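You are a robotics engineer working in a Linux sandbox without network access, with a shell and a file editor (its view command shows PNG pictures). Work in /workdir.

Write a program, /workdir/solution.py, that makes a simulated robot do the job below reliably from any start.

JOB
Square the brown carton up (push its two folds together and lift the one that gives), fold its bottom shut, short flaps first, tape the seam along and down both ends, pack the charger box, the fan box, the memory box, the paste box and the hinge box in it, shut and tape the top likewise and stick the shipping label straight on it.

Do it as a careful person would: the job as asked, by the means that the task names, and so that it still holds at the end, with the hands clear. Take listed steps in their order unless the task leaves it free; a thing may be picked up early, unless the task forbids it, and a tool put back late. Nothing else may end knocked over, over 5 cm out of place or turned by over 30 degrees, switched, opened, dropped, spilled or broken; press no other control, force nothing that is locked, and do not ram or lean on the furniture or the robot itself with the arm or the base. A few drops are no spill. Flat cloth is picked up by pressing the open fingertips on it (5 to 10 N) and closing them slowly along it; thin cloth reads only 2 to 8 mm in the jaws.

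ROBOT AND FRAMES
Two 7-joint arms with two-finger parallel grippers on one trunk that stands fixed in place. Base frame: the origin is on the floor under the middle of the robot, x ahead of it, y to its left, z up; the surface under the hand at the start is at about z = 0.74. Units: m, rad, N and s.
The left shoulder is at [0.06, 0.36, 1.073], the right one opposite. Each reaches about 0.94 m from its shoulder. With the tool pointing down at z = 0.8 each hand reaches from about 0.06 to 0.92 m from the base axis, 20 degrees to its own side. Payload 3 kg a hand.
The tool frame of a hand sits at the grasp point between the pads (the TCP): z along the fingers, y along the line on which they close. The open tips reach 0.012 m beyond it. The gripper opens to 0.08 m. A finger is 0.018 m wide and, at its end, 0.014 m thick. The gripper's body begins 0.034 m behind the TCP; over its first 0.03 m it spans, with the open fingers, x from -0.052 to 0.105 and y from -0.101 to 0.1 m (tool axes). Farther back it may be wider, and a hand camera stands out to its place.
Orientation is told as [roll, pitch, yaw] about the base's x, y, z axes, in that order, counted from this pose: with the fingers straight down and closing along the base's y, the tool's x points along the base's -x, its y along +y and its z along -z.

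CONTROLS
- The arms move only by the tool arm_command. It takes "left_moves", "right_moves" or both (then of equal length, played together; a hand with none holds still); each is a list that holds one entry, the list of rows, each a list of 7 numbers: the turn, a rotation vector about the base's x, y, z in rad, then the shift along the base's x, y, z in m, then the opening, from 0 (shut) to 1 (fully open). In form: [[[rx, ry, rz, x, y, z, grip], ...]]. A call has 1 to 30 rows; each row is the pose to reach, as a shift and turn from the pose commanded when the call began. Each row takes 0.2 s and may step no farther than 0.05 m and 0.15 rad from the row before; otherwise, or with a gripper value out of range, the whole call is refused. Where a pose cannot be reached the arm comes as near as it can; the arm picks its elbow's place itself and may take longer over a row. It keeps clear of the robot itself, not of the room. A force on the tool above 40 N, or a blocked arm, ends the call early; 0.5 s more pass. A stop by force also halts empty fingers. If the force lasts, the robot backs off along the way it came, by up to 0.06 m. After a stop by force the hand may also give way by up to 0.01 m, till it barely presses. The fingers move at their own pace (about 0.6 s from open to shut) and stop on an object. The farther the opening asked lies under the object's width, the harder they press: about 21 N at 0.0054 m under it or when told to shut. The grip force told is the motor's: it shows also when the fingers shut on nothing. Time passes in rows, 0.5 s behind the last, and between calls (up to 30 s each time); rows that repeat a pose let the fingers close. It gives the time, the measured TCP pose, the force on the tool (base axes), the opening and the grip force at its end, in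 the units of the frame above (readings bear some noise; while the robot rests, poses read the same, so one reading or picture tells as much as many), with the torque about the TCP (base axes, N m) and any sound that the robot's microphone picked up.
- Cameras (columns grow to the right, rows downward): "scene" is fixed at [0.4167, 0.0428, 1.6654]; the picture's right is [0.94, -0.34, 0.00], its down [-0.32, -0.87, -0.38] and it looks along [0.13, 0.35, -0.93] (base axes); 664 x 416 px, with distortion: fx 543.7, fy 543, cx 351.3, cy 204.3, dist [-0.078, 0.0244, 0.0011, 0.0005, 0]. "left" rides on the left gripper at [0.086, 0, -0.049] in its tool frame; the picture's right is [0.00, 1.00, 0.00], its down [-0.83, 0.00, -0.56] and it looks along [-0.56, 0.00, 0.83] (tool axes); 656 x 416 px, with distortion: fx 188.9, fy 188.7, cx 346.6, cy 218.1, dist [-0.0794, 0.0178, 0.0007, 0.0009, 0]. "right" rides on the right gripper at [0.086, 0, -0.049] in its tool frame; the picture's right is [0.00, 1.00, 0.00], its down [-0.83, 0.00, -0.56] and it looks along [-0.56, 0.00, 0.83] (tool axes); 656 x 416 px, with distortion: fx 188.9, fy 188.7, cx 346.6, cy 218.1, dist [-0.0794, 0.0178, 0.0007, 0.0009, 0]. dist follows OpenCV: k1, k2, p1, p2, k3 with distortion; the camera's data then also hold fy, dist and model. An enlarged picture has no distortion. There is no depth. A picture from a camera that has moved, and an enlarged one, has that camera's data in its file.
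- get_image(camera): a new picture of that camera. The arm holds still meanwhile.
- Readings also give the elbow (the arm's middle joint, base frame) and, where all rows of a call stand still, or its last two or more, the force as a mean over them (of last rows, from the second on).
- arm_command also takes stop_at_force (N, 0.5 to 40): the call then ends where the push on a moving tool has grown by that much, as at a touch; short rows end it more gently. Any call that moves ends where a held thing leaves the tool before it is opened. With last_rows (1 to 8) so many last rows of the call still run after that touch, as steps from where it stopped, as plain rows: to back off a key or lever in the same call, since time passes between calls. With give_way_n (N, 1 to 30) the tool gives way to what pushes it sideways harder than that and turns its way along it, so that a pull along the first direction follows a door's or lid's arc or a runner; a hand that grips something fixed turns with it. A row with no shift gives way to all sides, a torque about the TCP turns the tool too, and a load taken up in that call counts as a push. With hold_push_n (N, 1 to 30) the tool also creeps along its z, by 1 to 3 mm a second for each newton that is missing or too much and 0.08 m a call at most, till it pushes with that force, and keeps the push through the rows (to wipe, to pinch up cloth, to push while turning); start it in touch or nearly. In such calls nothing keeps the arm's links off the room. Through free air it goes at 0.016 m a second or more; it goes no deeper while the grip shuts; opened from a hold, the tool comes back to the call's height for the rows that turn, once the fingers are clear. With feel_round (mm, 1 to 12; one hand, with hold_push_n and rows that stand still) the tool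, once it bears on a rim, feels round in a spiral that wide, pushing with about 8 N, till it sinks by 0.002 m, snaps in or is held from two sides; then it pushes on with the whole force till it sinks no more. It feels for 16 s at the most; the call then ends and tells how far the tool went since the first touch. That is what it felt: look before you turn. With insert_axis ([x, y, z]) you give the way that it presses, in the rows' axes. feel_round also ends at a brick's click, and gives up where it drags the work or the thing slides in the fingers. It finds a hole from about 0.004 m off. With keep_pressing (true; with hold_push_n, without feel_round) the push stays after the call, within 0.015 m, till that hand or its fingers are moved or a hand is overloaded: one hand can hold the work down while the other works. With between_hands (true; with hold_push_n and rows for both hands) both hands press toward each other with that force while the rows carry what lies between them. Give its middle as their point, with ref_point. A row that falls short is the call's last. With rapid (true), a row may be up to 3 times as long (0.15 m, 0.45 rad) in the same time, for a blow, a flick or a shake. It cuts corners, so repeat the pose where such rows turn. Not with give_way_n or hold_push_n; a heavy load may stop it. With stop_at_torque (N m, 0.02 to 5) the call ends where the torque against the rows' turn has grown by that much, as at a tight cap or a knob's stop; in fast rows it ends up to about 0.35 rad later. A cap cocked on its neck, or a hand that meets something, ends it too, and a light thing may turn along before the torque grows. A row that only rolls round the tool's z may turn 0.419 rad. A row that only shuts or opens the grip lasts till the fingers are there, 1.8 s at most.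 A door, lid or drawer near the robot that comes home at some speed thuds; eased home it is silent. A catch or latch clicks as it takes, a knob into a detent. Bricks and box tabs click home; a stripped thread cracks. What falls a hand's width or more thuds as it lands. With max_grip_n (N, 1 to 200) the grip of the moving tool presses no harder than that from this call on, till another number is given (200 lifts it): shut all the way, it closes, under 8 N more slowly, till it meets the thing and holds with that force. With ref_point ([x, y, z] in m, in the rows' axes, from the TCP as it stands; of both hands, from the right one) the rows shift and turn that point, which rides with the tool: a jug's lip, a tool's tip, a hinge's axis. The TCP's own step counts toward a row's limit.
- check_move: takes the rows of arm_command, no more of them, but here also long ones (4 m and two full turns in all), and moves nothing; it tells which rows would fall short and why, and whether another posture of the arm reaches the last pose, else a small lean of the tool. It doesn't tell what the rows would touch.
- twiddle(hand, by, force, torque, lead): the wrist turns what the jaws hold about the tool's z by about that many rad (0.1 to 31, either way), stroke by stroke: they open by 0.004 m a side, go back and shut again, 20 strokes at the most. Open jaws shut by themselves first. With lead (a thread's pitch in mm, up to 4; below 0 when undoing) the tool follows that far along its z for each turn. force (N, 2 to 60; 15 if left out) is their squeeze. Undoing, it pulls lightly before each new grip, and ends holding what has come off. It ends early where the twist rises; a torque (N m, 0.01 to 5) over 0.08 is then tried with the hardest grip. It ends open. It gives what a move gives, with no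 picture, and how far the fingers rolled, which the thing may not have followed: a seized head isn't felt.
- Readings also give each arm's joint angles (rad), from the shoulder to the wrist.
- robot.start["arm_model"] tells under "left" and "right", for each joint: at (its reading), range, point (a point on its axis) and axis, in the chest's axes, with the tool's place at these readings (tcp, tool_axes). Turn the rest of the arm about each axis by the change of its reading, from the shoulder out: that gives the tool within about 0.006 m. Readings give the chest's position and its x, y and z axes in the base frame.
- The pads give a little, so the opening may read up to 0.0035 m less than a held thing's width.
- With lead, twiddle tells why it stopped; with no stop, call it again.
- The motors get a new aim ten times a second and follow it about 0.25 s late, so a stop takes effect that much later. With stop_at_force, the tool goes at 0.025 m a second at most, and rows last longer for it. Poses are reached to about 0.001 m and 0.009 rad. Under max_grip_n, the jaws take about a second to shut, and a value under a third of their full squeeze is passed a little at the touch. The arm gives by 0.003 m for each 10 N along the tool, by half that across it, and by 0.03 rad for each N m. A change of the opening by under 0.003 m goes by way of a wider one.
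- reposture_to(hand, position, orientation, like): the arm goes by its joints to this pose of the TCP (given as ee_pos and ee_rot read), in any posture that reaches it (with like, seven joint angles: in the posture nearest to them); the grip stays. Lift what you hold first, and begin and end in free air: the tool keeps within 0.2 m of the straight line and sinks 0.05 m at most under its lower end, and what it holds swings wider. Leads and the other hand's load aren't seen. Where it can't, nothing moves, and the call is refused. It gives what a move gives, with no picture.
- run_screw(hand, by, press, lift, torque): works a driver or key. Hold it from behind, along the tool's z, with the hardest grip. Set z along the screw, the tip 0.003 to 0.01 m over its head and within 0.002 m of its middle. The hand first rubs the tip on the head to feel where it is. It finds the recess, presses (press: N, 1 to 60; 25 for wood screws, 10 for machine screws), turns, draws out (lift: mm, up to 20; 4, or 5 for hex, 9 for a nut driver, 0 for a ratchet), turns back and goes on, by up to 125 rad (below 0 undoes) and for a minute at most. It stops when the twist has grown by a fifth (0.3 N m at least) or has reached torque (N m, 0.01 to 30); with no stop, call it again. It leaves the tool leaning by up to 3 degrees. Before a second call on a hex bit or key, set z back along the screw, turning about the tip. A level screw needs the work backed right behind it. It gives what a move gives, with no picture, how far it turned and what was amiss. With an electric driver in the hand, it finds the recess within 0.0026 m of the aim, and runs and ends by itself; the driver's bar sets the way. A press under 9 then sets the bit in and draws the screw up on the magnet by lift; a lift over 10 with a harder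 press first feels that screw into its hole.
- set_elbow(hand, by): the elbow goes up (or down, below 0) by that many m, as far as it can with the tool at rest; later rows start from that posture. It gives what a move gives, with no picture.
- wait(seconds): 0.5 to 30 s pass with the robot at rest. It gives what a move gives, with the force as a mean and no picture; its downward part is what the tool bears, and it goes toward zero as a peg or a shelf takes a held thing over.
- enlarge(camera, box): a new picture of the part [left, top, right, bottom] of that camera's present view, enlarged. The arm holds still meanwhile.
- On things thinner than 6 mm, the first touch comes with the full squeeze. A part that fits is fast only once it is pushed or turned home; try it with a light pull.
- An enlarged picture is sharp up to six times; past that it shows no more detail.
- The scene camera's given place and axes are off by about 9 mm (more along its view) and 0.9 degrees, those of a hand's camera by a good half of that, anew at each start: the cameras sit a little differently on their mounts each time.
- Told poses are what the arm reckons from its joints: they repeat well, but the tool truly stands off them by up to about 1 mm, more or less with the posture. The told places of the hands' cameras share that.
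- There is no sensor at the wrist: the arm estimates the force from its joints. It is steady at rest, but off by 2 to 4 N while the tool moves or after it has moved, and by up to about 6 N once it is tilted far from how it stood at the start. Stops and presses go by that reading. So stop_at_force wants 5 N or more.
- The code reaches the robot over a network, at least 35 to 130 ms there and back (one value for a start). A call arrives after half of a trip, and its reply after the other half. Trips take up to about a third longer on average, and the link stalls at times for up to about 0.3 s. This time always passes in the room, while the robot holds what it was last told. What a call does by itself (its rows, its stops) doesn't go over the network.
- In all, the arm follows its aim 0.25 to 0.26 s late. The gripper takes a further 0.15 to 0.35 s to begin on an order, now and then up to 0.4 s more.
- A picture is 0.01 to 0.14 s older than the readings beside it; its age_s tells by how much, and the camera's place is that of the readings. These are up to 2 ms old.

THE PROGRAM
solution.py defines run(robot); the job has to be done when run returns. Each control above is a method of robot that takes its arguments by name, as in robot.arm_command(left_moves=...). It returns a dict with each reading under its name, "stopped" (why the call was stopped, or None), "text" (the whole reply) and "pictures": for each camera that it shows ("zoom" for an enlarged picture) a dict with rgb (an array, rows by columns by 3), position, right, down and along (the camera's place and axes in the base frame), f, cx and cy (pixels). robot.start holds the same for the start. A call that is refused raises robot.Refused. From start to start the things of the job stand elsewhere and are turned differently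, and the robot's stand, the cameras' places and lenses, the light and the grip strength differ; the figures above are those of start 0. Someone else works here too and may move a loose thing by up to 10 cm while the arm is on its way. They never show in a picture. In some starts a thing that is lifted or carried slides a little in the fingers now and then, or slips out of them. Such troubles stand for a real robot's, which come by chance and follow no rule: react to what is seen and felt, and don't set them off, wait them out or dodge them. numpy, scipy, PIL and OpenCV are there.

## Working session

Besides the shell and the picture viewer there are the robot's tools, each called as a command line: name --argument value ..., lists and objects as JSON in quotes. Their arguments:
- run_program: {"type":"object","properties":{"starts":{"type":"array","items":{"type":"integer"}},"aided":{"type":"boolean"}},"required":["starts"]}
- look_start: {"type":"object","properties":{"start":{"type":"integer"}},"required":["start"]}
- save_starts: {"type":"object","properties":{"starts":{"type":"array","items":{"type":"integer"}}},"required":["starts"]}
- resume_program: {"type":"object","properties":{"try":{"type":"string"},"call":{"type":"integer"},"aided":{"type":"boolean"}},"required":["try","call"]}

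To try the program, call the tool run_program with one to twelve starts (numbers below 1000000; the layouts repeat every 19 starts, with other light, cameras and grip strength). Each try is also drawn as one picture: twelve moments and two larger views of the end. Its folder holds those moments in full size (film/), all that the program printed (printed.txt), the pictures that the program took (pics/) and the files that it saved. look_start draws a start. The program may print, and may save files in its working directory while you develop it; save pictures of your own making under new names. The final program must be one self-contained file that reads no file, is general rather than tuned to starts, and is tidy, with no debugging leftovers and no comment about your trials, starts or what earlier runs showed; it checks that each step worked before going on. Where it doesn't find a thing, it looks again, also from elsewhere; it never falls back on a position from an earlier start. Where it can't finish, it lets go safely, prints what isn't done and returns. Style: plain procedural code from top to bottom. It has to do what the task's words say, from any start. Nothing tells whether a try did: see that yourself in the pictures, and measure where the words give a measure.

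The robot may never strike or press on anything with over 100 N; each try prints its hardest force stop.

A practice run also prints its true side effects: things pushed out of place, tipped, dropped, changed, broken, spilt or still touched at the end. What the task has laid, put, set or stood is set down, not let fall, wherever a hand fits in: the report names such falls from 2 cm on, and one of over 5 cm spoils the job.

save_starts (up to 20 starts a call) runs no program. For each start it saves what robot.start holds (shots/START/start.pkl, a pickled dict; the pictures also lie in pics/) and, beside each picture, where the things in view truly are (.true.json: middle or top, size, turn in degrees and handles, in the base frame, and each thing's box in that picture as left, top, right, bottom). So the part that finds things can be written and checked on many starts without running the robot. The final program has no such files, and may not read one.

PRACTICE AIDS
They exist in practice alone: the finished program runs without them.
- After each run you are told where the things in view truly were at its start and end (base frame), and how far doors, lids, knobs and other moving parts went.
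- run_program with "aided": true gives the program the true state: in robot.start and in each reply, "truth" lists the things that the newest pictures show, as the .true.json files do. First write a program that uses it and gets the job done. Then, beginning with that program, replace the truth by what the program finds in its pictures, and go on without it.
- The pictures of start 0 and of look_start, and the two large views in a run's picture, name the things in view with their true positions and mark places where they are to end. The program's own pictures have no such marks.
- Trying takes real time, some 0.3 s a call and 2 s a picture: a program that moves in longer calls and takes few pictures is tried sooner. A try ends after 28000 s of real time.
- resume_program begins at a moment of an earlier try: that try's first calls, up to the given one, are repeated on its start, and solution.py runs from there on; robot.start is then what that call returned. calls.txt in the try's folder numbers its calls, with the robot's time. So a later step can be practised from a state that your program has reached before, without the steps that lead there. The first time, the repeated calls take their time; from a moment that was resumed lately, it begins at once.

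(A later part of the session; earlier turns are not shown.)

```bash
cd /workdir && cat dev/sol/30_motion.py
```

```text
# ---------------------------------------------------------------- moving

def call(control, **arguments):
    reply = getattr(ROBOT["link"], control)(**arguments)
    ROBOT.update(reply)
    return reply


def both(pose_of, *arguments, speed=0.2, **named):
    """A step for both hands; pose_of takes the side first, 1 for the left hand."""
    return {"speed": speed, **{hand: pose_of(side, *arguments, **named) for hand, side in SIDE.items()}}


def shifted(pose, shift, opening=None):
    return pose[0] + shift, pose[1], pose[2] if opening is None else opening


def rows_of(steps, start, stride=1):
    """Per hand, the poses along straight lines through the steps, a row (or so many rows) apart."""
    last = dict(start)
    rows = {hand: [] for hand in SIDE if any(hand in step for step in steps)}
    for step in steps:
        goal = {hand: step.get(hand, last[hand]) for hand in rows}
        ways = {hand: (goal[hand][0] - last[hand][0],
                       Rotation.from_matrix(goal[hand][1] @ last[hand][1].T).as_rotvec(degrees=True)) for hand in rows}
        length = 0.2 * step.get("speed", 0.2) if stride == 1 else 0.03 * stride
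        count = int(max(max(np.linalg.norm(shift) / length, np.linalg.norm(twist) / (8.3 * stride))
                        for shift, twist in ways.values()) - 1e-6) + 1
        for hand, (shift, twist) in ways.items():
            rows[hand] += [(last[hand][0] + k * shift, turn(twist, k) @ last[hand][1], goal[hand][2])
                           for k in np.arange(1, count + 1) / count]
        last.update(goal)
    return rows


def follow(*steps, **options):
    """Moves through the steps and tells what was heard; with stop_at_force, tells whether it touched."""
    rows = rows_of(steps, AIM)
    heard = ""
    for first in range(0, max(map(len, rows.values())), 30):
        part = {hand: poses[first:first + 30] for hand, poses in rows.items()}
        moves = {hand + "_moves": [[np.r_[Rotation.from_matrix(tool @ AIM[hand][1].T).as_rotvec(),
                                          position - AIM[hand][0], opening].tolist()
                                    for position, tool, opening in poses]] for hand, poses in part.items()}
        reply = call("arm_command", **moves, **options)
        heard += str(reply.get("heard", ""))
        hitch = reply["stopped"] or " ".join(f"{key} {reply[key]}" for key in reply if "out of reach" in key)
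        for hand, poses in part.items():
            AIM[hand] = (*pose_now(hand), poses[-1][2]) if hitch else poses[-1]
        if hitch and not (options and reply["stopped"]):
            raise Trouble(hitch)
        if hitch:
            return True
    return False if options else heard


def set_grip(opening, *hands):
    follow(*[{hand: shifted(AIM[hand], 0, opening) for hand in hands}] * 2)


def feeder_part():
    return at(PLACES["label"], block((0.031, 0, FEEDER[2] / 2), vec(*FEEDER) - (0.01, 0, 0)))


def obstacles(*but):
    """Blocks for the table, the wall on its left, the apparatus on its right and the things on it."""
    table = PLACES["table"]
    blocks = [at(table, block((0, -0.4, -0.05), (TABLE_SIZE[0], 2, 0.1))),
              at(table, block((0, TABLE_SIZE[1] / 2 + 0.495, 0), (4, 1, 4))),
              at(table, block((0.15, -TABLE_SIZE[1] / 2 - 0.34, 0), (0.4, 0.6, 0.26)))]
    for name, place in PLACES.items():
        if name in but or name == "table":
            continue
        if name == "leaflet":
            blocks.append(at(place, leaflet_part(LEAFLET[1])))
        elif name == "label":
            blocks += [feeder_part(), *shape(name, place)]
        elif name == "gun":
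            blocks += [shape(name, place)[0], at(place, block((0.036, 0.009, 0.029), (0.1, 0.1, 0.058))),
                       at(place, block((0.12, -0.04, 0.029), (0.07, 0.05, 0.058)))]
        else:
            blocks += shape(name, place)
    return blocks


def hand_room(poses, blocks):
    """For each pose of a hand, the least gap to the blocks of its body, and that of its fingers."""
    arm = ARMS["left"]
    own = arm["link"] == 7
    body = (arm["middle"][own] - arm["tcp"]) @ arm["tool_axes"].T
    fingers = np.array([position + finger_balls(opening)[0] @ tool.T for position, tool, opening in poses])
    return (clearance(np.array([position + body @ tool.T for position, tool, _ in poses]), arm["radius"][own], blocks),
            clearance(fingers, finger_balls(0)[1], blocks))


def lack(value, wanted):
    """A cost that is 0 from the wanted value up, 1 at nothing and grows fast below that."""
    return np.maximum(1 - value / wanted, 0) ** 2


def ball_gap(first, first_radii, second, second_radii):
    distances = np.linalg.norm(first[..., :, None, :] - second[..., None, :, :], axis=-1)
    return (distances - first_radii[:, None] - second_radii).min((-2, -1))


def postures(hand, paths, blocks):
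    """Tries each path (equally many poses) from many postures of the arm.

    Gives the costs (path, posture) and the joint angles (path, posture, pose).
    """
    arm, now = ARMS[hand], joints_now(hand)
    seeds = np.array([(swing, 0.2 + 0.6 * abs(swing), -swing, 2.2, roll, 0.8, 0)
                      for swing in (0, -0.5, 0.5, -1.2, 1.2) for roll in (0, -1.7, 1.7)] + [now[0]])
    positions = np.repeat([[pose[0] for pose in path] for path in paths], len(seeds), axis=0)
    tools = np.repeat([[pose[1] for pose in path] for path in paths], len(seeds), axis=0)
    joints = np.tile(seeds, (len(paths), 1))
    wrists = positions[:, 0] - 0.2 * tools[:, 0, :, 2] - arm["shoulder"]
    joints[:, 0] -= SIDE[hand] * np.arctan2(wrists[:, 1], wrists[:, 0])
    joints[len(seeds) - 1::len(seeds)] = now
    rest = arm["tool_axes"] @ link_frames(hand, joints)[0][:, 7].transpose(0, 2, 1) @ tools[:, 0]
    roll = np.arctan2(rest[:, 1, 0] - rest[:, 0, 1], rest[:, 0, 0] + rest[:, 1, 1])
    middle = arm["range"][6].mean()
    joints[:, 6] = middle + wrap(joints[:, 6] + roll * (arm["axis"][6] @ arm["tool_axes"][2]) - middle, 2 * np.pi)

    track, worst = [], 0
    far, near = arm["link"] >= 5, arm["link"] == 0
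    for i in range(positions.shape[1]):
        joints, miss = solve_joints(hand, joints, positions[:, i], tools[:, i], 5 if i else 25)
        balls = arm_balls(hand, joints)
        margin = np.minimum(joints - arm["range"][:, 0], arm["range"][:, 1] - joints).min(1)
        own = (arm["link"] > 0) & (arm["link"] < 7)
        cost = (4000 * np.maximum(miss - 0.001, 0) + 5 * lack(margin, 0.2) + 3 * (1.4 - balls[:, 9, 2])
                + 8 * lack(clearance(balls[:, own], arm["radius"][own], blocks), 0.025)
                + 8 * lack(ball_gap(balls[:, far], arm["radius"][far], balls[:, near], arm["radius"][near]), 0.06))
        worst = np.maximum(worst, cost)
        track.append(joints)
    costs = worst + 0.1 * np.linalg.norm(track[0] - now, axis=1)
    return costs.reshape(len(paths), -1), np.stack(track, 1).reshape(len(paths), len(seeds), -1, 7)


def travel(hand, pose, joints):
    angles = Rotation.from_matrix(pose[1] @ DOWN).as_euler("xyz")
    reply = call("reposture_to", hand=hand, position=pose[0].tolist(), orientation=angles.tolist(), like=joints.tolist())
    AIM[hand] = (*(pose_now(hand) if reply["stopped"] else pose[:2]), AIM[hand][2])
    if reply["stopped"]:
        raise Trouble(reply["stopped"])


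def prepare(*steps, but=()):
    """Brings the hands to the first step, in the postures that suit all the steps best."""
    blocks = obstacles(*but)
    rows = rows_of(steps, {**AIM, **steps[0]}, stride=2)
    costs, tracks, balls = {}, {}, {}
    for hand, arm in ARMS.items():
        costs[hand], tracks[hand] = np.zeros(1), joints_now(hand)[None]
        if hand in rows:
            cost, track = (values[0] for values in postures(hand, [rows[hand]], blocks))
            way = joints_now(hand) + np.linspace(0.15, 0.85, 6)[:, None, None] * (track[:, 0] - joints_now(hand))
            room = clearance(arm_balls(hand, way.reshape(-1, 7)), arm["radius"], blocks).reshape(6, -1).min(0)
            cost = cost + 4 * lack(room, 0.025)
            best = np.argsort(cost)[:8]
            costs[hand], tracks[hand] = cost[best], track[best]
        balls[hand] = arm_balls(hand, tracks[hand].reshape(-1, 7)).reshape(*tracks[hand].shape[:2], -1, 3)
    gaps = np.array([ball_gap(left, ARMS["left"]["radius"], balls["right"], ARMS["right"]["radius"])
                     for left in balls["left"]])
    total = costs["left"][:, None] + costs["right"] + 4 * lack(gaps - 0.05, 0.05).max(2)
    choice = dict(zip(SIDE, np.unravel_index(total.argmin(), total.shape)))

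    # The hand that gives room goes first.
    waiting = sorted(rows, key=lambda hand: SIDE[hand] * (AIM[hand][0][1] - steps[0][hand][0][1]))
    for hand in 2 * waiting:
        goal = tracks[hand][choice[hand], 0]
        if np.abs(goal - joints_now(hand)).max() > 0.15 and hand in waiting:
            try:
                travel(hand, steps[0][hand], goal)
            except ROBOT["link"].Refused:
                continue
        waiting = [other for other in waiting if other != hand]
    if waiting:
        raise Trouble(f"the {waiting[0]} arm finds no way to its next pose")


def look_pose(side, x, y, height=0.34, yaw=0, lean=0):
    """A hand above the table, turned outward by yaw and leaning back by lean."""
    return vec(x, y, TABLE + height), turn(Z, -side * yaw) @ turn(Y, lean) @ DOWN, 1.0


def park(hand):
    prepare({hand: look_pose(SIDE[hand], 0.42, 0.42 if hand == "left" else -0.36, 0.5)})
```

```bash
cd /workdir && cat dev/sol/40_vision.py dev/vtest.py
```

```text
# ---------------------------------------------------------------- seeing

# Bounds of log(red / green), log(green / blue) and log(brightness), each less the table's.
COLOURS = {
    "table": ((-0.06, -0.065, -9), (0.075, 0.12, 9)),
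    "flat": ((0.075, 0.0, -9), (0.27, 0.36, 9)),
    "bottom": ((0.075, 0.0, -9), (0.5, 0.8, 9)),
    "top": ((0.075, 0.0, -9), (0.5, 0.8, 9)),
    "gun": ((0.23, -9, -9), (9, 9, 9)),
    "label": ((-0.12, -0.22, -0.5), (0.02, -0.065, 9)),
    "leaflet": ((-0.12, -0.22, -0.7), (0.02, -0.055, 9)),
    "charger": ((-0.13, -0.23, -1.0), (0.03, -0.06, 9)),
    "memory": ((-9, -0.14, -9), (-0.12, 9, 9)),
    "fan": ((-9, -9, -9), (-0.06, -0.25, 9)),
    "hinge": ((-0.08, 0.33, -9), (0.2, 9, 9)),
    "paste": ((0.26, 0.06, -9), (0.7, 9, 9)),
}


def project(view, points, mount=None):
    """Pixels of points in a view, allowing for the error of the camera's mount."""
    mount = CAMERAS[view["hand"]]["mount"] if mount is None else mount
    seen = ((points - view["position"]) @ view["axes"] - mount[:3]) @ turn(mount[3:], 1)
    depth = np.maximum(seen[..., 2], 1e-3)
    x, y = np.clip(seen[..., 0] / depth, -3, 3), np.clip(seen[..., 1] / depth, -3, 3)
    k1, k2, p1, p2, k3 = view["dist"]
    r = x * x + y * y
    scale = 1 + r * (k1 + r * (k2 + r * k3))
    return np.stack([view["cx"] + view["f"] * (x * scale + 2 * p1 * x * y + p2 * (r + 2 * x * x)),
                     view["cy"] + view["fy"] * (y * scale + 2 * p2 * x * y + p1 * (r + 2 * y * y))], -1)


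def sample(image, pixels):
    flat = pixels.reshape(-1, pixels.shape[-2], 2).astype(np.float32)
    return cv2.remap(image, flat, None, cv2.INTER_LINEAR).reshape(pixels.shape[:-1] + image.shape[2:])


def table_grid(middle, reach, cell, height=0.0):
    steps = np.arange(-round(reach / cell), round(reach / cell) + 1) * cell
    return vec(middle[0], middle[1], TABLE + height) + steps[:, None, None] * X + steps[None, :, None] * Y


def paint(view, parts):
    """The mask of the pixels that the parts cover."""
    mask = np.zeros(view["rgb"].shape[:2], np.uint8)
    for part in parts:
        cv2.fillConvexPoly(mask, cv2.convexHull(np.round(16 * project(view, part)).astype(np.int32)), 1, shift=4)
    return mask


def take_view(hand):
    """A picture of a hand's camera, with its colours relative to the table's and without the robot's parts."""
    view = dict(ROBOT["link"].get_image(camera=hand)["pictures"][hand], hand=hand)
    view["axes"] = np.column_stack([view["right"], view["down"], view["along"]])
    view.setdefault("dist", np.zeros(5))
    view.setdefault("fy", view["f"])
    view["rgb"] = cv2.GaussianBlur(np.asarray(view["rgb"], np.float32), (0, 0), 0.7)
    camera = CAMERAS.setdefault(hand, {"mount": np.zeros(6)})

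    parts = []
    for name in SIDE:
        position, tool = pose_now(name)
        gap = ROBOT[name + "_opening"] / 2
        fingers = [block((0, side * (gap + out), z), size) for side in (1, -1) for out, z, size in
                   ((0.007, 0.001, (0.023, 0.02, 0.028)), (0.02, -0.026, (0.024, 0.03, 0.026)))]
        parts += [position + finger @ tool.T for finger in fingers]
        if name != hand:
            for ball, radius in zip(arm_balls(name, joints_now(name))[0], ARMS[name]["radius"]):
                if (ball - view["position"]) @ view["axes"][:, 2] > 2 * radius:
                    parts.append(block(ball, 1.8 * radius))
    view["free"] = 1 - paint(view, parts).astype(np.float32)
    view["free"][-45:] = 0

    logs = np.log(view["rgb"] + 8)
    colour = np.dstack([logs[..., :2] - logs[..., 1:], logs.mean(2)])
    if "table" not in camera:
        camera["table"] = table_colour(view, colour)
    view["colour"] = colour - camera["table"]
    return view


def table_colour(view, colour):
    """The commonest colour on the table that is a little yellower than the room's greys."""
    def commonest(colours):
        counts, *edges = np.histogram2d(*colours[:, :2].T, bins=100, range=[(-0.5, 0.5)] * 2)
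        peak = np.unravel_index(cv2.GaussianBlur(counts, (0, 0), 1.5).argmax(), counts.shape)
        middle = [edge[i] + 0.005 for edge, i in zip(edges, peak)]
        return np.median(colours[np.abs(colours[:, :2] - middle).max(1) < 0.03], axis=0)

    grey = commonest(colour[-25:].reshape(-1, 3))
    pixels = project(view, table_grid(view["position"] + 0.3 * X, 0.35, 0.005))
    colours = sample(colour, pixels)[sample(view["free"], pixels) > 0.9]
    return commonest(colours[(np.abs(colours - grey - (0.06, 0.16, 0)) < (0.07, 0.08, 9)).all(1)])


def likeness(view, name):
    """Per pixel: 1 where it has the thing's colour, -1 where not, 0 where the robot hides it."""
    if name not in view:
        low, high = COLOURS[name]
        depth = np.minimum(view["colour"] - low, high - view["colour"]).min(2)
        view[name] = (np.clip(depth / 0.035, -1, 1) * view["free"]).astype(np.float32)
    return view[name]


def lookalikes(name):
    """The parts of other things that have a box's colour."""
    if name not in BOXES:
        return []
    return [*shape("gun", PLACES["gun"]), *shape("label", PLACES["label"]),
            at(PLACES["leaflet"], leaflet_part(LEAFLET[1]))]


def search(views, name, guess, reach, yaws):
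    """The place near a guess where the thing's outline best covers its colour, and only that."""
    corners = np.vstack(shape(name, guess))
    radius = np.linalg.norm(corners[:, :2] - guess[:2], axis=1).max() + np.ptp(corners[:, 2])
    cell = 0.003 if radius < 0.1 else 0.006
    height = corners[:, 2].mean() - TABLE
    grid = table_grid(guess, reach + radius + 0.03, cell, height)
    patch = table_grid(guess, radius + 0.03, cell, height)
    scores = 0
    for view in views:
        plan = sample(np.where(paint(view, lookalikes(name)), -1, likeness(view, name)), project(view, grid))
        pixels = project(view, patch)
        matches = []
        for yaw in yaws:
            inside = sample(paint(view, shape(name, vec(*guess[:2], yaw, *guess[3:]))), pixels)
            rim = cv2.dilate(inside, np.ones((7, 7), np.uint8)) - inside
            stencil = inside / max(inside.sum(), 1) - rim / max(rim.sum(), 1)
            matches.append(cv2.matchTemplate(plan, stencil.astype(np.float32), cv2.TM_CCORR))
        scores = scores + np.array(matches)
    spots = grid[len(patch) // 2:-(len(patch) // 2), len(patch) // 2:-(len(patch) // 2), :2]
    if name != "table":
        scores[:, (np.abs(spots - PLACES["table"][:2]) > vec(*TABLE_SIZE) / 2).any(2)] = -np.inf
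    k, i, j = np.unravel_index(scores.argmax(), scores.shape)
    return vec(*spots[i, j], yaws[k], *guess[3:])


def match_outline(view, name, parts, span):
    """Pairs points of the parts' outline with edges of the thing's colour up to span pixels away.

    Gives each point's weights on the corners, its outward normal, its edge's pixel and the edge's strength.
    """
    count, first = sum(map(len, parts)), 0
    weights, normals = [], []
    for part in parts:
        pixels = project(view, part).astype(np.float32)
        hull = cv2.convexHull(pixels, returnPoints=False)[:, 0]
        for a, b in zip(hull, np.roll(hull, -1)):
            along = pixels[b] - pixels[a]
            n = int(min(np.hypot(*along) / 3, 16))
            for share in (np.arange(n) + 0.5) / max(n, 1):
                weights.append(np.bincount([first + a, first + b], [1 - share, share], count))
                normals.append(vec(along[1], -along[0]) / np.hypot(*along))
        first += len(part)
    weights, normals = np.reshape(weights, (-1, count)), np.reshape(normals, (-1, 2))
    if not len(weights):
        return weights, normals, normals, np.zeros(0)
    pixels = project(view, weights @ np.vstack(parts))
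    offsets = np.arange(-span - 2, span + 2.1, 0.5)
    lines = pixels[:, None] + offsets[:, None] * normals[:, None]
    like, rgb = sample(likeness(view, name), lines), sample(view["rgb"], lines)
    drop = np.maximum(like[:, :-8] + like[:, 2:-6] - like[:, 6:-2] - like[:, 8:], 0) / 4
    edge = drop * np.linalg.norm(rgb[:, 5:-3] - rgb[:, 3:-5], axis=2)
    offsets = offsets[4:-4]
    best = offsets[(drop * (1 - 0.3 * np.abs(offsets) / span)).argmax(1)]
    edge = edge ** 2 * (np.abs(offsets - best[:, None]) <= 2) + 1e-9
    found = pixels + normals * (edge @ offsets / edge.sum(1))[:, None]
    outer = sample(paint(view, parts), pixels + 2.5 * normals) == 0
    keep = outer & (sample(view["free"], lines).min(1) > 0.9)
    return weights[keep], normals[keep], found[keep], drop.max(1)[keep]


def fit(views, guesses, calibrate=False, outline=shape):
    """Fits the things' outlines to the views, with the cameras' mounts if asked.

    Gives, per thing, its place and the share of its outline that lies on an edge of its colour.
    """
    state = dict(guesses, **{hand: camera["mount"] for hand, camera in CAMERAS.items()})
    spread = {name: vec(0.03, 0.03, 15, *((3, 8, 8, 8, 8) if name in HINGE else 0 * place[3:]))
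              for name, place in guesses.items()}
    spread.update({hand: calibrate * vec(0.005, 0.005, 0.005, 0.5, 0.5, 0.5) for hand in CAMERAS})
    start, scale = np.concatenate(list(state.values())), np.concatenate([spread[key] for key in state])
    cuts = np.cumsum([len(value) for value in state.values()])[:-1]

    def unpack(change):
        values = start.copy()
        values[scale > 0] += change * scale[scale > 0]
        return dict(zip(state, np.split(values, cuts)))

    def misses(change):
        now = unpack(change)
        corners = {name: np.vstack(outline(name, now[name])) for name in guesses}
        return [np.sum((project(view, weights @ corners[name], now[view["hand"]]) - found) * normals, axis=1)
                for view, name, weights, normals, found, _ in pairs]

    change = np.zeros(np.count_nonzero(scale))
    for span in (12, 8, 4, 3):
        now = unpack(change)
        pairs = [(view, name, *match_outline(view, name, outline(name, now[name]), span))
                 for view in views for name in guesses]
        strong = np.concatenate([pair[-1] for pair in pairs]) > 0.3
        change = least_squares(lambda c: np.r_[np.concatenate(misses(c))[strong], c], change,
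                               loss="cauchy", f_scale=span / 4, diff_step=1e-4, max_nfev=8).x
    hits = strong & (np.abs(np.concatenate(misses(change))) < 2)
    owner = np.concatenate([[pair[1]] * len(pair[-1]) for pair in pairs])
    now = unpack(change)
    for hand, camera in CAMERAS.items():
        camera["mount"] = now[hand]
    return {name: (now[name], hits[owner == name].sum() / max(np.sum(owner == name), 20)) for name in guesses}
import sys,pickle,time,glob; sys.path.insert(0,'/workdir/dev')
import numpy as np, kin
from truth import TRUTH
from multiprocessing import Pool
np.set_printoptions(precision=1,suppress=True,linewidth=220)
def load():
    G={}; exec(''.join(open('/workdir/dev/sol/'+f).read() for f in ('10_base.py','20_arm.py','40_vision.py')),G); G['cv2'].setNumThreads(1); return type('M',(),{k:staticmethod(v) if callable(v) else v for k,v in G.items() if k[0]!='_'})
def views(M,s):
    st=pickle.load(open('/workdir/shots/%d/start.pkl'%s,'rb')); V=pickle.load(open('/workdir/runs/024_start%d/survey.pkl'%s,'rb'))[:8]; out=[]
    for h in M.SIDE: M.model_arm(h,st)
    for i,v in enumerate(V):
        for w in V[i//2*2:i//2*2+2]:
            h=w['hand']; p,R=w['pose'][:2]; M.ROBOT.update({h+'_ee_pos':p,h+'_ee_rot':M.Rotation.from_matrix(R@M.DOWN).as_euler('xyz'),h+'_opening':.08,h+'_joint angles':kin.ik(h,p,R,[0,0,0,2.3,0,.8,-1.],bias=0)[0]})
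        M.ROBOT['link']=type('L',(),{'get_image':staticmethod(lambda camera:{'pictures':{camera:v}})}); out.append(M.take_view(v['hand']))
    return out
def draw(M,v,things,k=2):
    cv2=M.cv2; im=cv2.resize(np.clip(v['rgb'],0,255).astype(np.uint8)[:,:,::-1],None,fx=k,fy=k,interpolation=cv2.INTER_CUBIC); im[cv2.resize(v['free'],None,fx=k,fy=k)<.5,1]//=2
    for n,p in things.items():
        for part in M.shape(n,p):
            h=cv2.convexHull(M.project(v,part).astype(np.float32),returnPoints=False)[:,0]; P=np.vstack([np.linspace(part[a],part[b],6) for a,b in zip(h,np.roll(h,-1))])
            cv2.polylines(im,[np.round(((M.project(v,P)+.5)*k-.5)*16).astype(np.int32)],True,(255,255,0),1,cv2.LINE_AA,4)
    return im
def one(s):
    M=load(); V=views(M,s); T=TRUTH[s]; t=time.time(); vec=M.vec; P=M.PLACES
    P['table']=M.search(V[:4],'table',vec(.7,.15,0),.2,[0]); P['table']=M.fit(V[:4],{'table':P['table']})['table'][0]; tb=P['table']
    P['leaflet']=M.search(V,'leaflet',tb+vec(.1,0,0),.12,np.arange(-12,13,3))
    for n in ('gun','label','flat',*M.BOXES):
        yaws=np.arange(0,180,10) if n in M.BOXES else np.arange(-40,41,5)
        P[n]=M.search(V[:4],n,vec(tb[0]-.05,tb[1],0,*M.BOXES.get(n,())),.4,yaws)
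    t1=time.time(); o='%d '%s
    R=M.fit(V,{n:M.PLACES[n] for n in ('label',*M.BOXES)},True)
    for n in ('gun','flat','leaflet','table'): R.update(M.fit(V,{n:M.PLACES[n]}))
    for n,(p,q) in R.items():
        o+=' %s %s q%d'%(n[:3],'%.0f,%.0f,%.0f'%(*(p[:2]-T[n][:2])*1000,M.wrap(p[2]-T[n][2],90 if n=='fan' else 180)) if n in T else '(%.3f,%.3f,%.0f)'%(p[0]-T['gun'][0]+.552,p[1]-T['gun'][1]-.161,p[2]),q*100)
    if s==int(sys.argv[1]): M.cv2.imwrite('/workdir/v/b.png',draw(M,V[int(sys.argv[2])],{n:r[0] for n,r in R.items()}))
    return o+' | %.0f+%.0fs'%(t1-t,time.time()-t1)
if __name__=='__main__':
    with Pool(2) as P: print('\n'.join(P.map(one,range(12))))
```

```bash
cd /workdir && cat dev/lib.py
```

```text
import numpy as np, cv2, pickle, json
from scipy.spatial.transform import Rotation as Rot
np.set_printoptions(precision=4, suppress=True, linewidth=200)
R0 = np.diag([-1., 1., -1.])
A = lambda *v: np.array(v, float)
X, Y, Z = np.eye(3)
def rv(v): return Rot.from_rotvec(np.asarray(v, float)).as_matrix()
def Rx(d): return rv([np.radians(d), 0, 0])
def Ry(d): return rv([0, np.radians(d), 0])
def Rz(d): return rv([0, 0, np.radians(d)])
def sind(d): return np.sin(np.radians(d))
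def cosd(d): return np.cos(np.radians(d))
def unit(v):
    v = np.asarray(v, float); return v / np.linalg.norm(v)
def frame(z, y):
    z = unit(z); y = np.asarray(y, float); y = unit(y - z * (y @ z))
    return np.column_stack([np.cross(y, z), y, z])
def aim(z, x):
    return frame(z, np.cross(z, x))
S = {}; CMD = {}; HANDS = ('left', 'right')
LOG = open('log.txt', 'w')
def log(*a):
    print(*a, file=LOG, flush=True)
def take(r):
    S['r'] = r; S['n'] = S.get('n', -1) + 1
    for h in HANDS:
        if h + '_ee_pos' in r:
            S[h] = (np.array(r[h + '_ee_pos']), Rot.from_euler('xyz', r[h + '_ee_rot']).as_matrix() @ R0)
            S['q' + h] = np.array(r[h + '_joint angles']); S['F' + h] = np.array(r[h + '_force']); S['o' + h] = r[h + '_opening']
    return r
def init(robot, grips=None, n=0):
    S['robot'] = robot; take(robot.start); S['n'] = n
    if 'left' not in S: take(robot.wait(seconds=0.5))
    for i, h in enumerate(HANDS):
        CMD[h] = (*S[h], (0 if S['r'][h + '_grasp_force'] > 3 else min(1, S['o' + h] / 0.08)) if grips is None else grips[i])
def sync(h): CMD[h] = (*S[h], CMD[h][2])
def move(left=None, right=None, v=0.2, w=0.7, **kw):
    T = {h: (t if isinstance(t, list) else [t]) for h, t in (('left', left), ('right', right)) if t is not None}
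    m = max(len(t) for t in T.values()); last = dict(CMD); rows = {h: [] for h in T}
    for k in range(m):
        D = {}; n = 1
        for h, L in T.items():
            t = L[min(k, len(L) - 1)]; p, R, g = last[h]
            t = (np.array(t[0], float), t[1], t[2] if len(t) > 2 else g)
            d = t[0] - p; o = Rot.from_matrix(t[1] @ R.T).as_rotvec(); D[h] = (p, R, d, o, t[2]); last[h] = t
            n = max(n, int(np.ceil(max(np.linalg.norm(d) / (v * .2), np.linalg.norm(o) / (w * .2)) - 1e-6)))
        for h, (p, R, d, o, g) in D.items():
            rows[h] += [(p + d * i / n, rv(o * i / n) @ R, g) for i in range(1, n + 1)]
    N = len(next(iter(rows.values())))
    for s in range(0, N, 30):
        a = {}
        for h in T:
            p, R, g = CMD[h]
            a[h + '_moves'] = [[[*map(float, Rot.from_matrix(t[1] @ R.T).as_rotvec()), *map(float, t[0] - p), float(t[2])] for t in rows[h][s:s + 30]]]
        r = take(S['robot'].arm_command(**a, **kw))
        for h in T:
            t = rows[h][s:s + 30][-1]; CMD[h] = t
            e = S[h][0] - t[0]; ea = np.linalg.norm(Rot.from_matrix(t[1] @ S[h][1].T).as_rotvec())
            log('#%d t%.0f' % (S['n'], r['time_s']), h[0], 'p', S[h][0], 'err', np.round(e * 1000, 1), '%.1f' % np.degrees(ea), 'F', r[h + '_force'], 'o', r[h + '_opening'], 'q', np.round(S['q' + h], 2), r['stopped'] or '')
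            if r['stopped'] or np.linalg.norm(e) > 0.015 or ea > 0.1 or 'hold_push_n' in kw or 'give_way_n' in kw: sync(h)
        for k in r:
            if not any(x in k for x in ('_ee_', '_force', 'torque', 'opening', 'joint', 'elbow', 'chest', 'truth', 'pictures', 'text', 'time_s', 'stopped', 'stops so', 'mean force', 'hardest press')): log('    ', k, r[k])
        if any('out of reach' in k for k in r) or (r['stopped'] and 'stop_at_force' not in kw): raise RuntimeError('move failed')
        if r['stopped']: break
    return r
def rel(h, d, g=None):
    p, R, g0 = CMD[h]; return (p + np.array(d, float), R, g0 if g is None else g)
def grip(h, g, **kw):
    return move(**{h: [rel(h, [0, 0, 0], g)] * 2}, **kw)
def camlook(pos, at, right):
    al = unit(np.array(at) - np.array(pos)); rt = np.array(right, float); rt = unit(rt - al * (rt @ al)); dn = np.cross(al, rt)
    C = np.column_stack([rt, dn, al]); Ct = np.column_stack([[0, 1, 0], [-.8276, 0, -.5613], [-.5613, 0, .8276]])
    R = Rot.from_matrix(C @ Ct.T).as_matrix()
    return (np.array(pos) - R @ np.array([0.086, 0, -0.049]), R)
TR = {}
def dry(): return getattr(S['robot'], 'dry', None) is True
def pic(*cams, show='carton'):
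    if dry(): S['n'] += len(cams); return
    T = {}
    for c in cams:
        r = S['robot'].get_image(camera=c); S['n'] += 1
        for t in r.get('truth', []): T[t['name'].replace('brown carton', 'C')] = t
    TR.update(T)
    log('  pic#%d' % S['n'], ' '.join('%s=%s' % (''.join(w[0] for w in n.split()[1:]), t['now']) for n, t in sorted(T.items()) if 'now' in t))
    for n, t in T.items():
        if n in ('C', 'C inside') or (show != 'carton' and any(s in n for s in show.split())):
            log('     ', n, t.get('centre', t.get('top')), 'yaw', t.get('yaw'), 'tilt', t.get('tilt'), t.get('foot_top_z', ''))
    return r
def zoom(c, box):
    S['n'] += 1; return S['robot'].enlarge(camera=c, box=box)
def wait(s):
    r = take(S['robot'].wait(seconds=s)); log('#%d wait' % S['n'], 'FL', r['left_force'], r['left_ft_torque'], 'FR', r['right_force'], r['right_ft_torque']); return r
def repost(h, p, R, like=None):
    kw = {} if like is None else {'like': [float(x) for x in like]}
    r = take(S['robot'].reposture_to(hand=h, position=[float(x) for x in p], orientation=[float(x) for x in Rot.from_matrix(R @ R0.T).as_euler('xyz')], **kw)); sync(h)
    log('#%d repost' % S['n'], h, S[h][0], 'q', np.round(S['q' + h], 2), r['stopped'] or ''); return r
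def proj(c, P):
    P = np.asarray(P, float); d = P - c['position']; z = d @ c['along']; x = d @ c['right'] / z; y = d @ c['down'] / z
    if 'dist' in c:
        k1, k2, p1, p2, k3 = c['dist']; r2 = x * x + y * y; s = 1 + k1 * r2 + k2 * r2 * r2
        x, y = x * s + 2 * p1 * x * y + p2 * (r2 + 2 * x * x), y * s + p1 * (r2 + 2 * y * y) + 2 * p2 * x * y
    return np.stack([c['f'] * x + c['cx'], c.get('fy', c['f']) * y + c['cy']], -1)
CAM = {}
def camnow(c):
    if c not in CAM:
        CAM[c] = (S['robot'].get_image(camera=c)['pictures'][c], S.get(c)); S['n'] += 1
    k, pose = CAM[c]
    if c == 'scene': return k
    M = S[c][1] @ pose[1].T
    return dict(k, position=S[c][0] + M @ (k['position'] - pose[0]), **{a: M @ k[a] for a in ('right', 'down', 'along')})
def peek(c, P, size=0.2, show='carton', quiet=False):
    if dry(): return
    k = camnow(c); u, v = proj(k, P); w = max(40, size / 2 * k['f'] / ((np.array(P) - k['position']) @ k['along'])); h = w * .63
    r = zoom(c, [int(max(0, u - w)), int(max(0, v - h)), int(min(655, u + w)), int(min(415, v + h))])
    T = {t['name'].replace('brown carton', 'C'): t for t in r.get('truth', [])}; TR.update(T)
    if quiet: return r
    log('  peek#%d' % S['n'], ' '.join('%s=%s' % (''.join(w[0] for w in n.split()[1:]), t['now']) for n, t in sorted(T.items()) if 'now' in t))
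    for n, t in T.items():
        if n in ('C', 'C inside') or (show != 'carton' and any(s in n for s in show.split())):
            log('     ', n, t.get('centre', t.get('top')), 'yaw', t.get('yaw'), 'tilt', t.get('tilt'), t.get('foot_top_z', ''), t.get('size') if 'gun' not in n and n[0] != 'C' else '')
    return r
gp = A(-0.042,-0.017,0.002)
def gun(roller, lean, az=90):
    xg = -A(0,cosd(lean),sind(lean)); zg = -X; Gm = Rz(az)@np.column_stack([xg, np.cross(zg,xg), zg])
    return (A(*roller) + Gm @ (gp - A(0.1415,-0.0505,0)), Gm @ R0)
def straighten(h):
    q = S['q' + h].copy(); q[0] += q[2]; q[2] = 0
    r = repost(h, *CMD[h][:2], q); log('   elbow', r.get(h + '_elbow'))
SIDE = {'left': 1, 'right': -1}
def wrist_angle(h, p, R):
    s = SIDE[h]; w = p - 0.2*R[:, 2]; d = np.degrees(np.arctan2(w[1] - s*0.36, w[0] - 0.06)); yaw = np.degrees(np.arctan2(-R[0, 1], R[1, 1]))
    return d, (s*(yaw - d) + 225) % 360 - 225
def travel(h, p, R):
    d, q7 = wrist_angle(h, p, R)
    return repost(h, p, R, [-SIDE[h]*np.radians(d), 0, 0, 2.3, 0, 0.8, np.radians(q7)])
```

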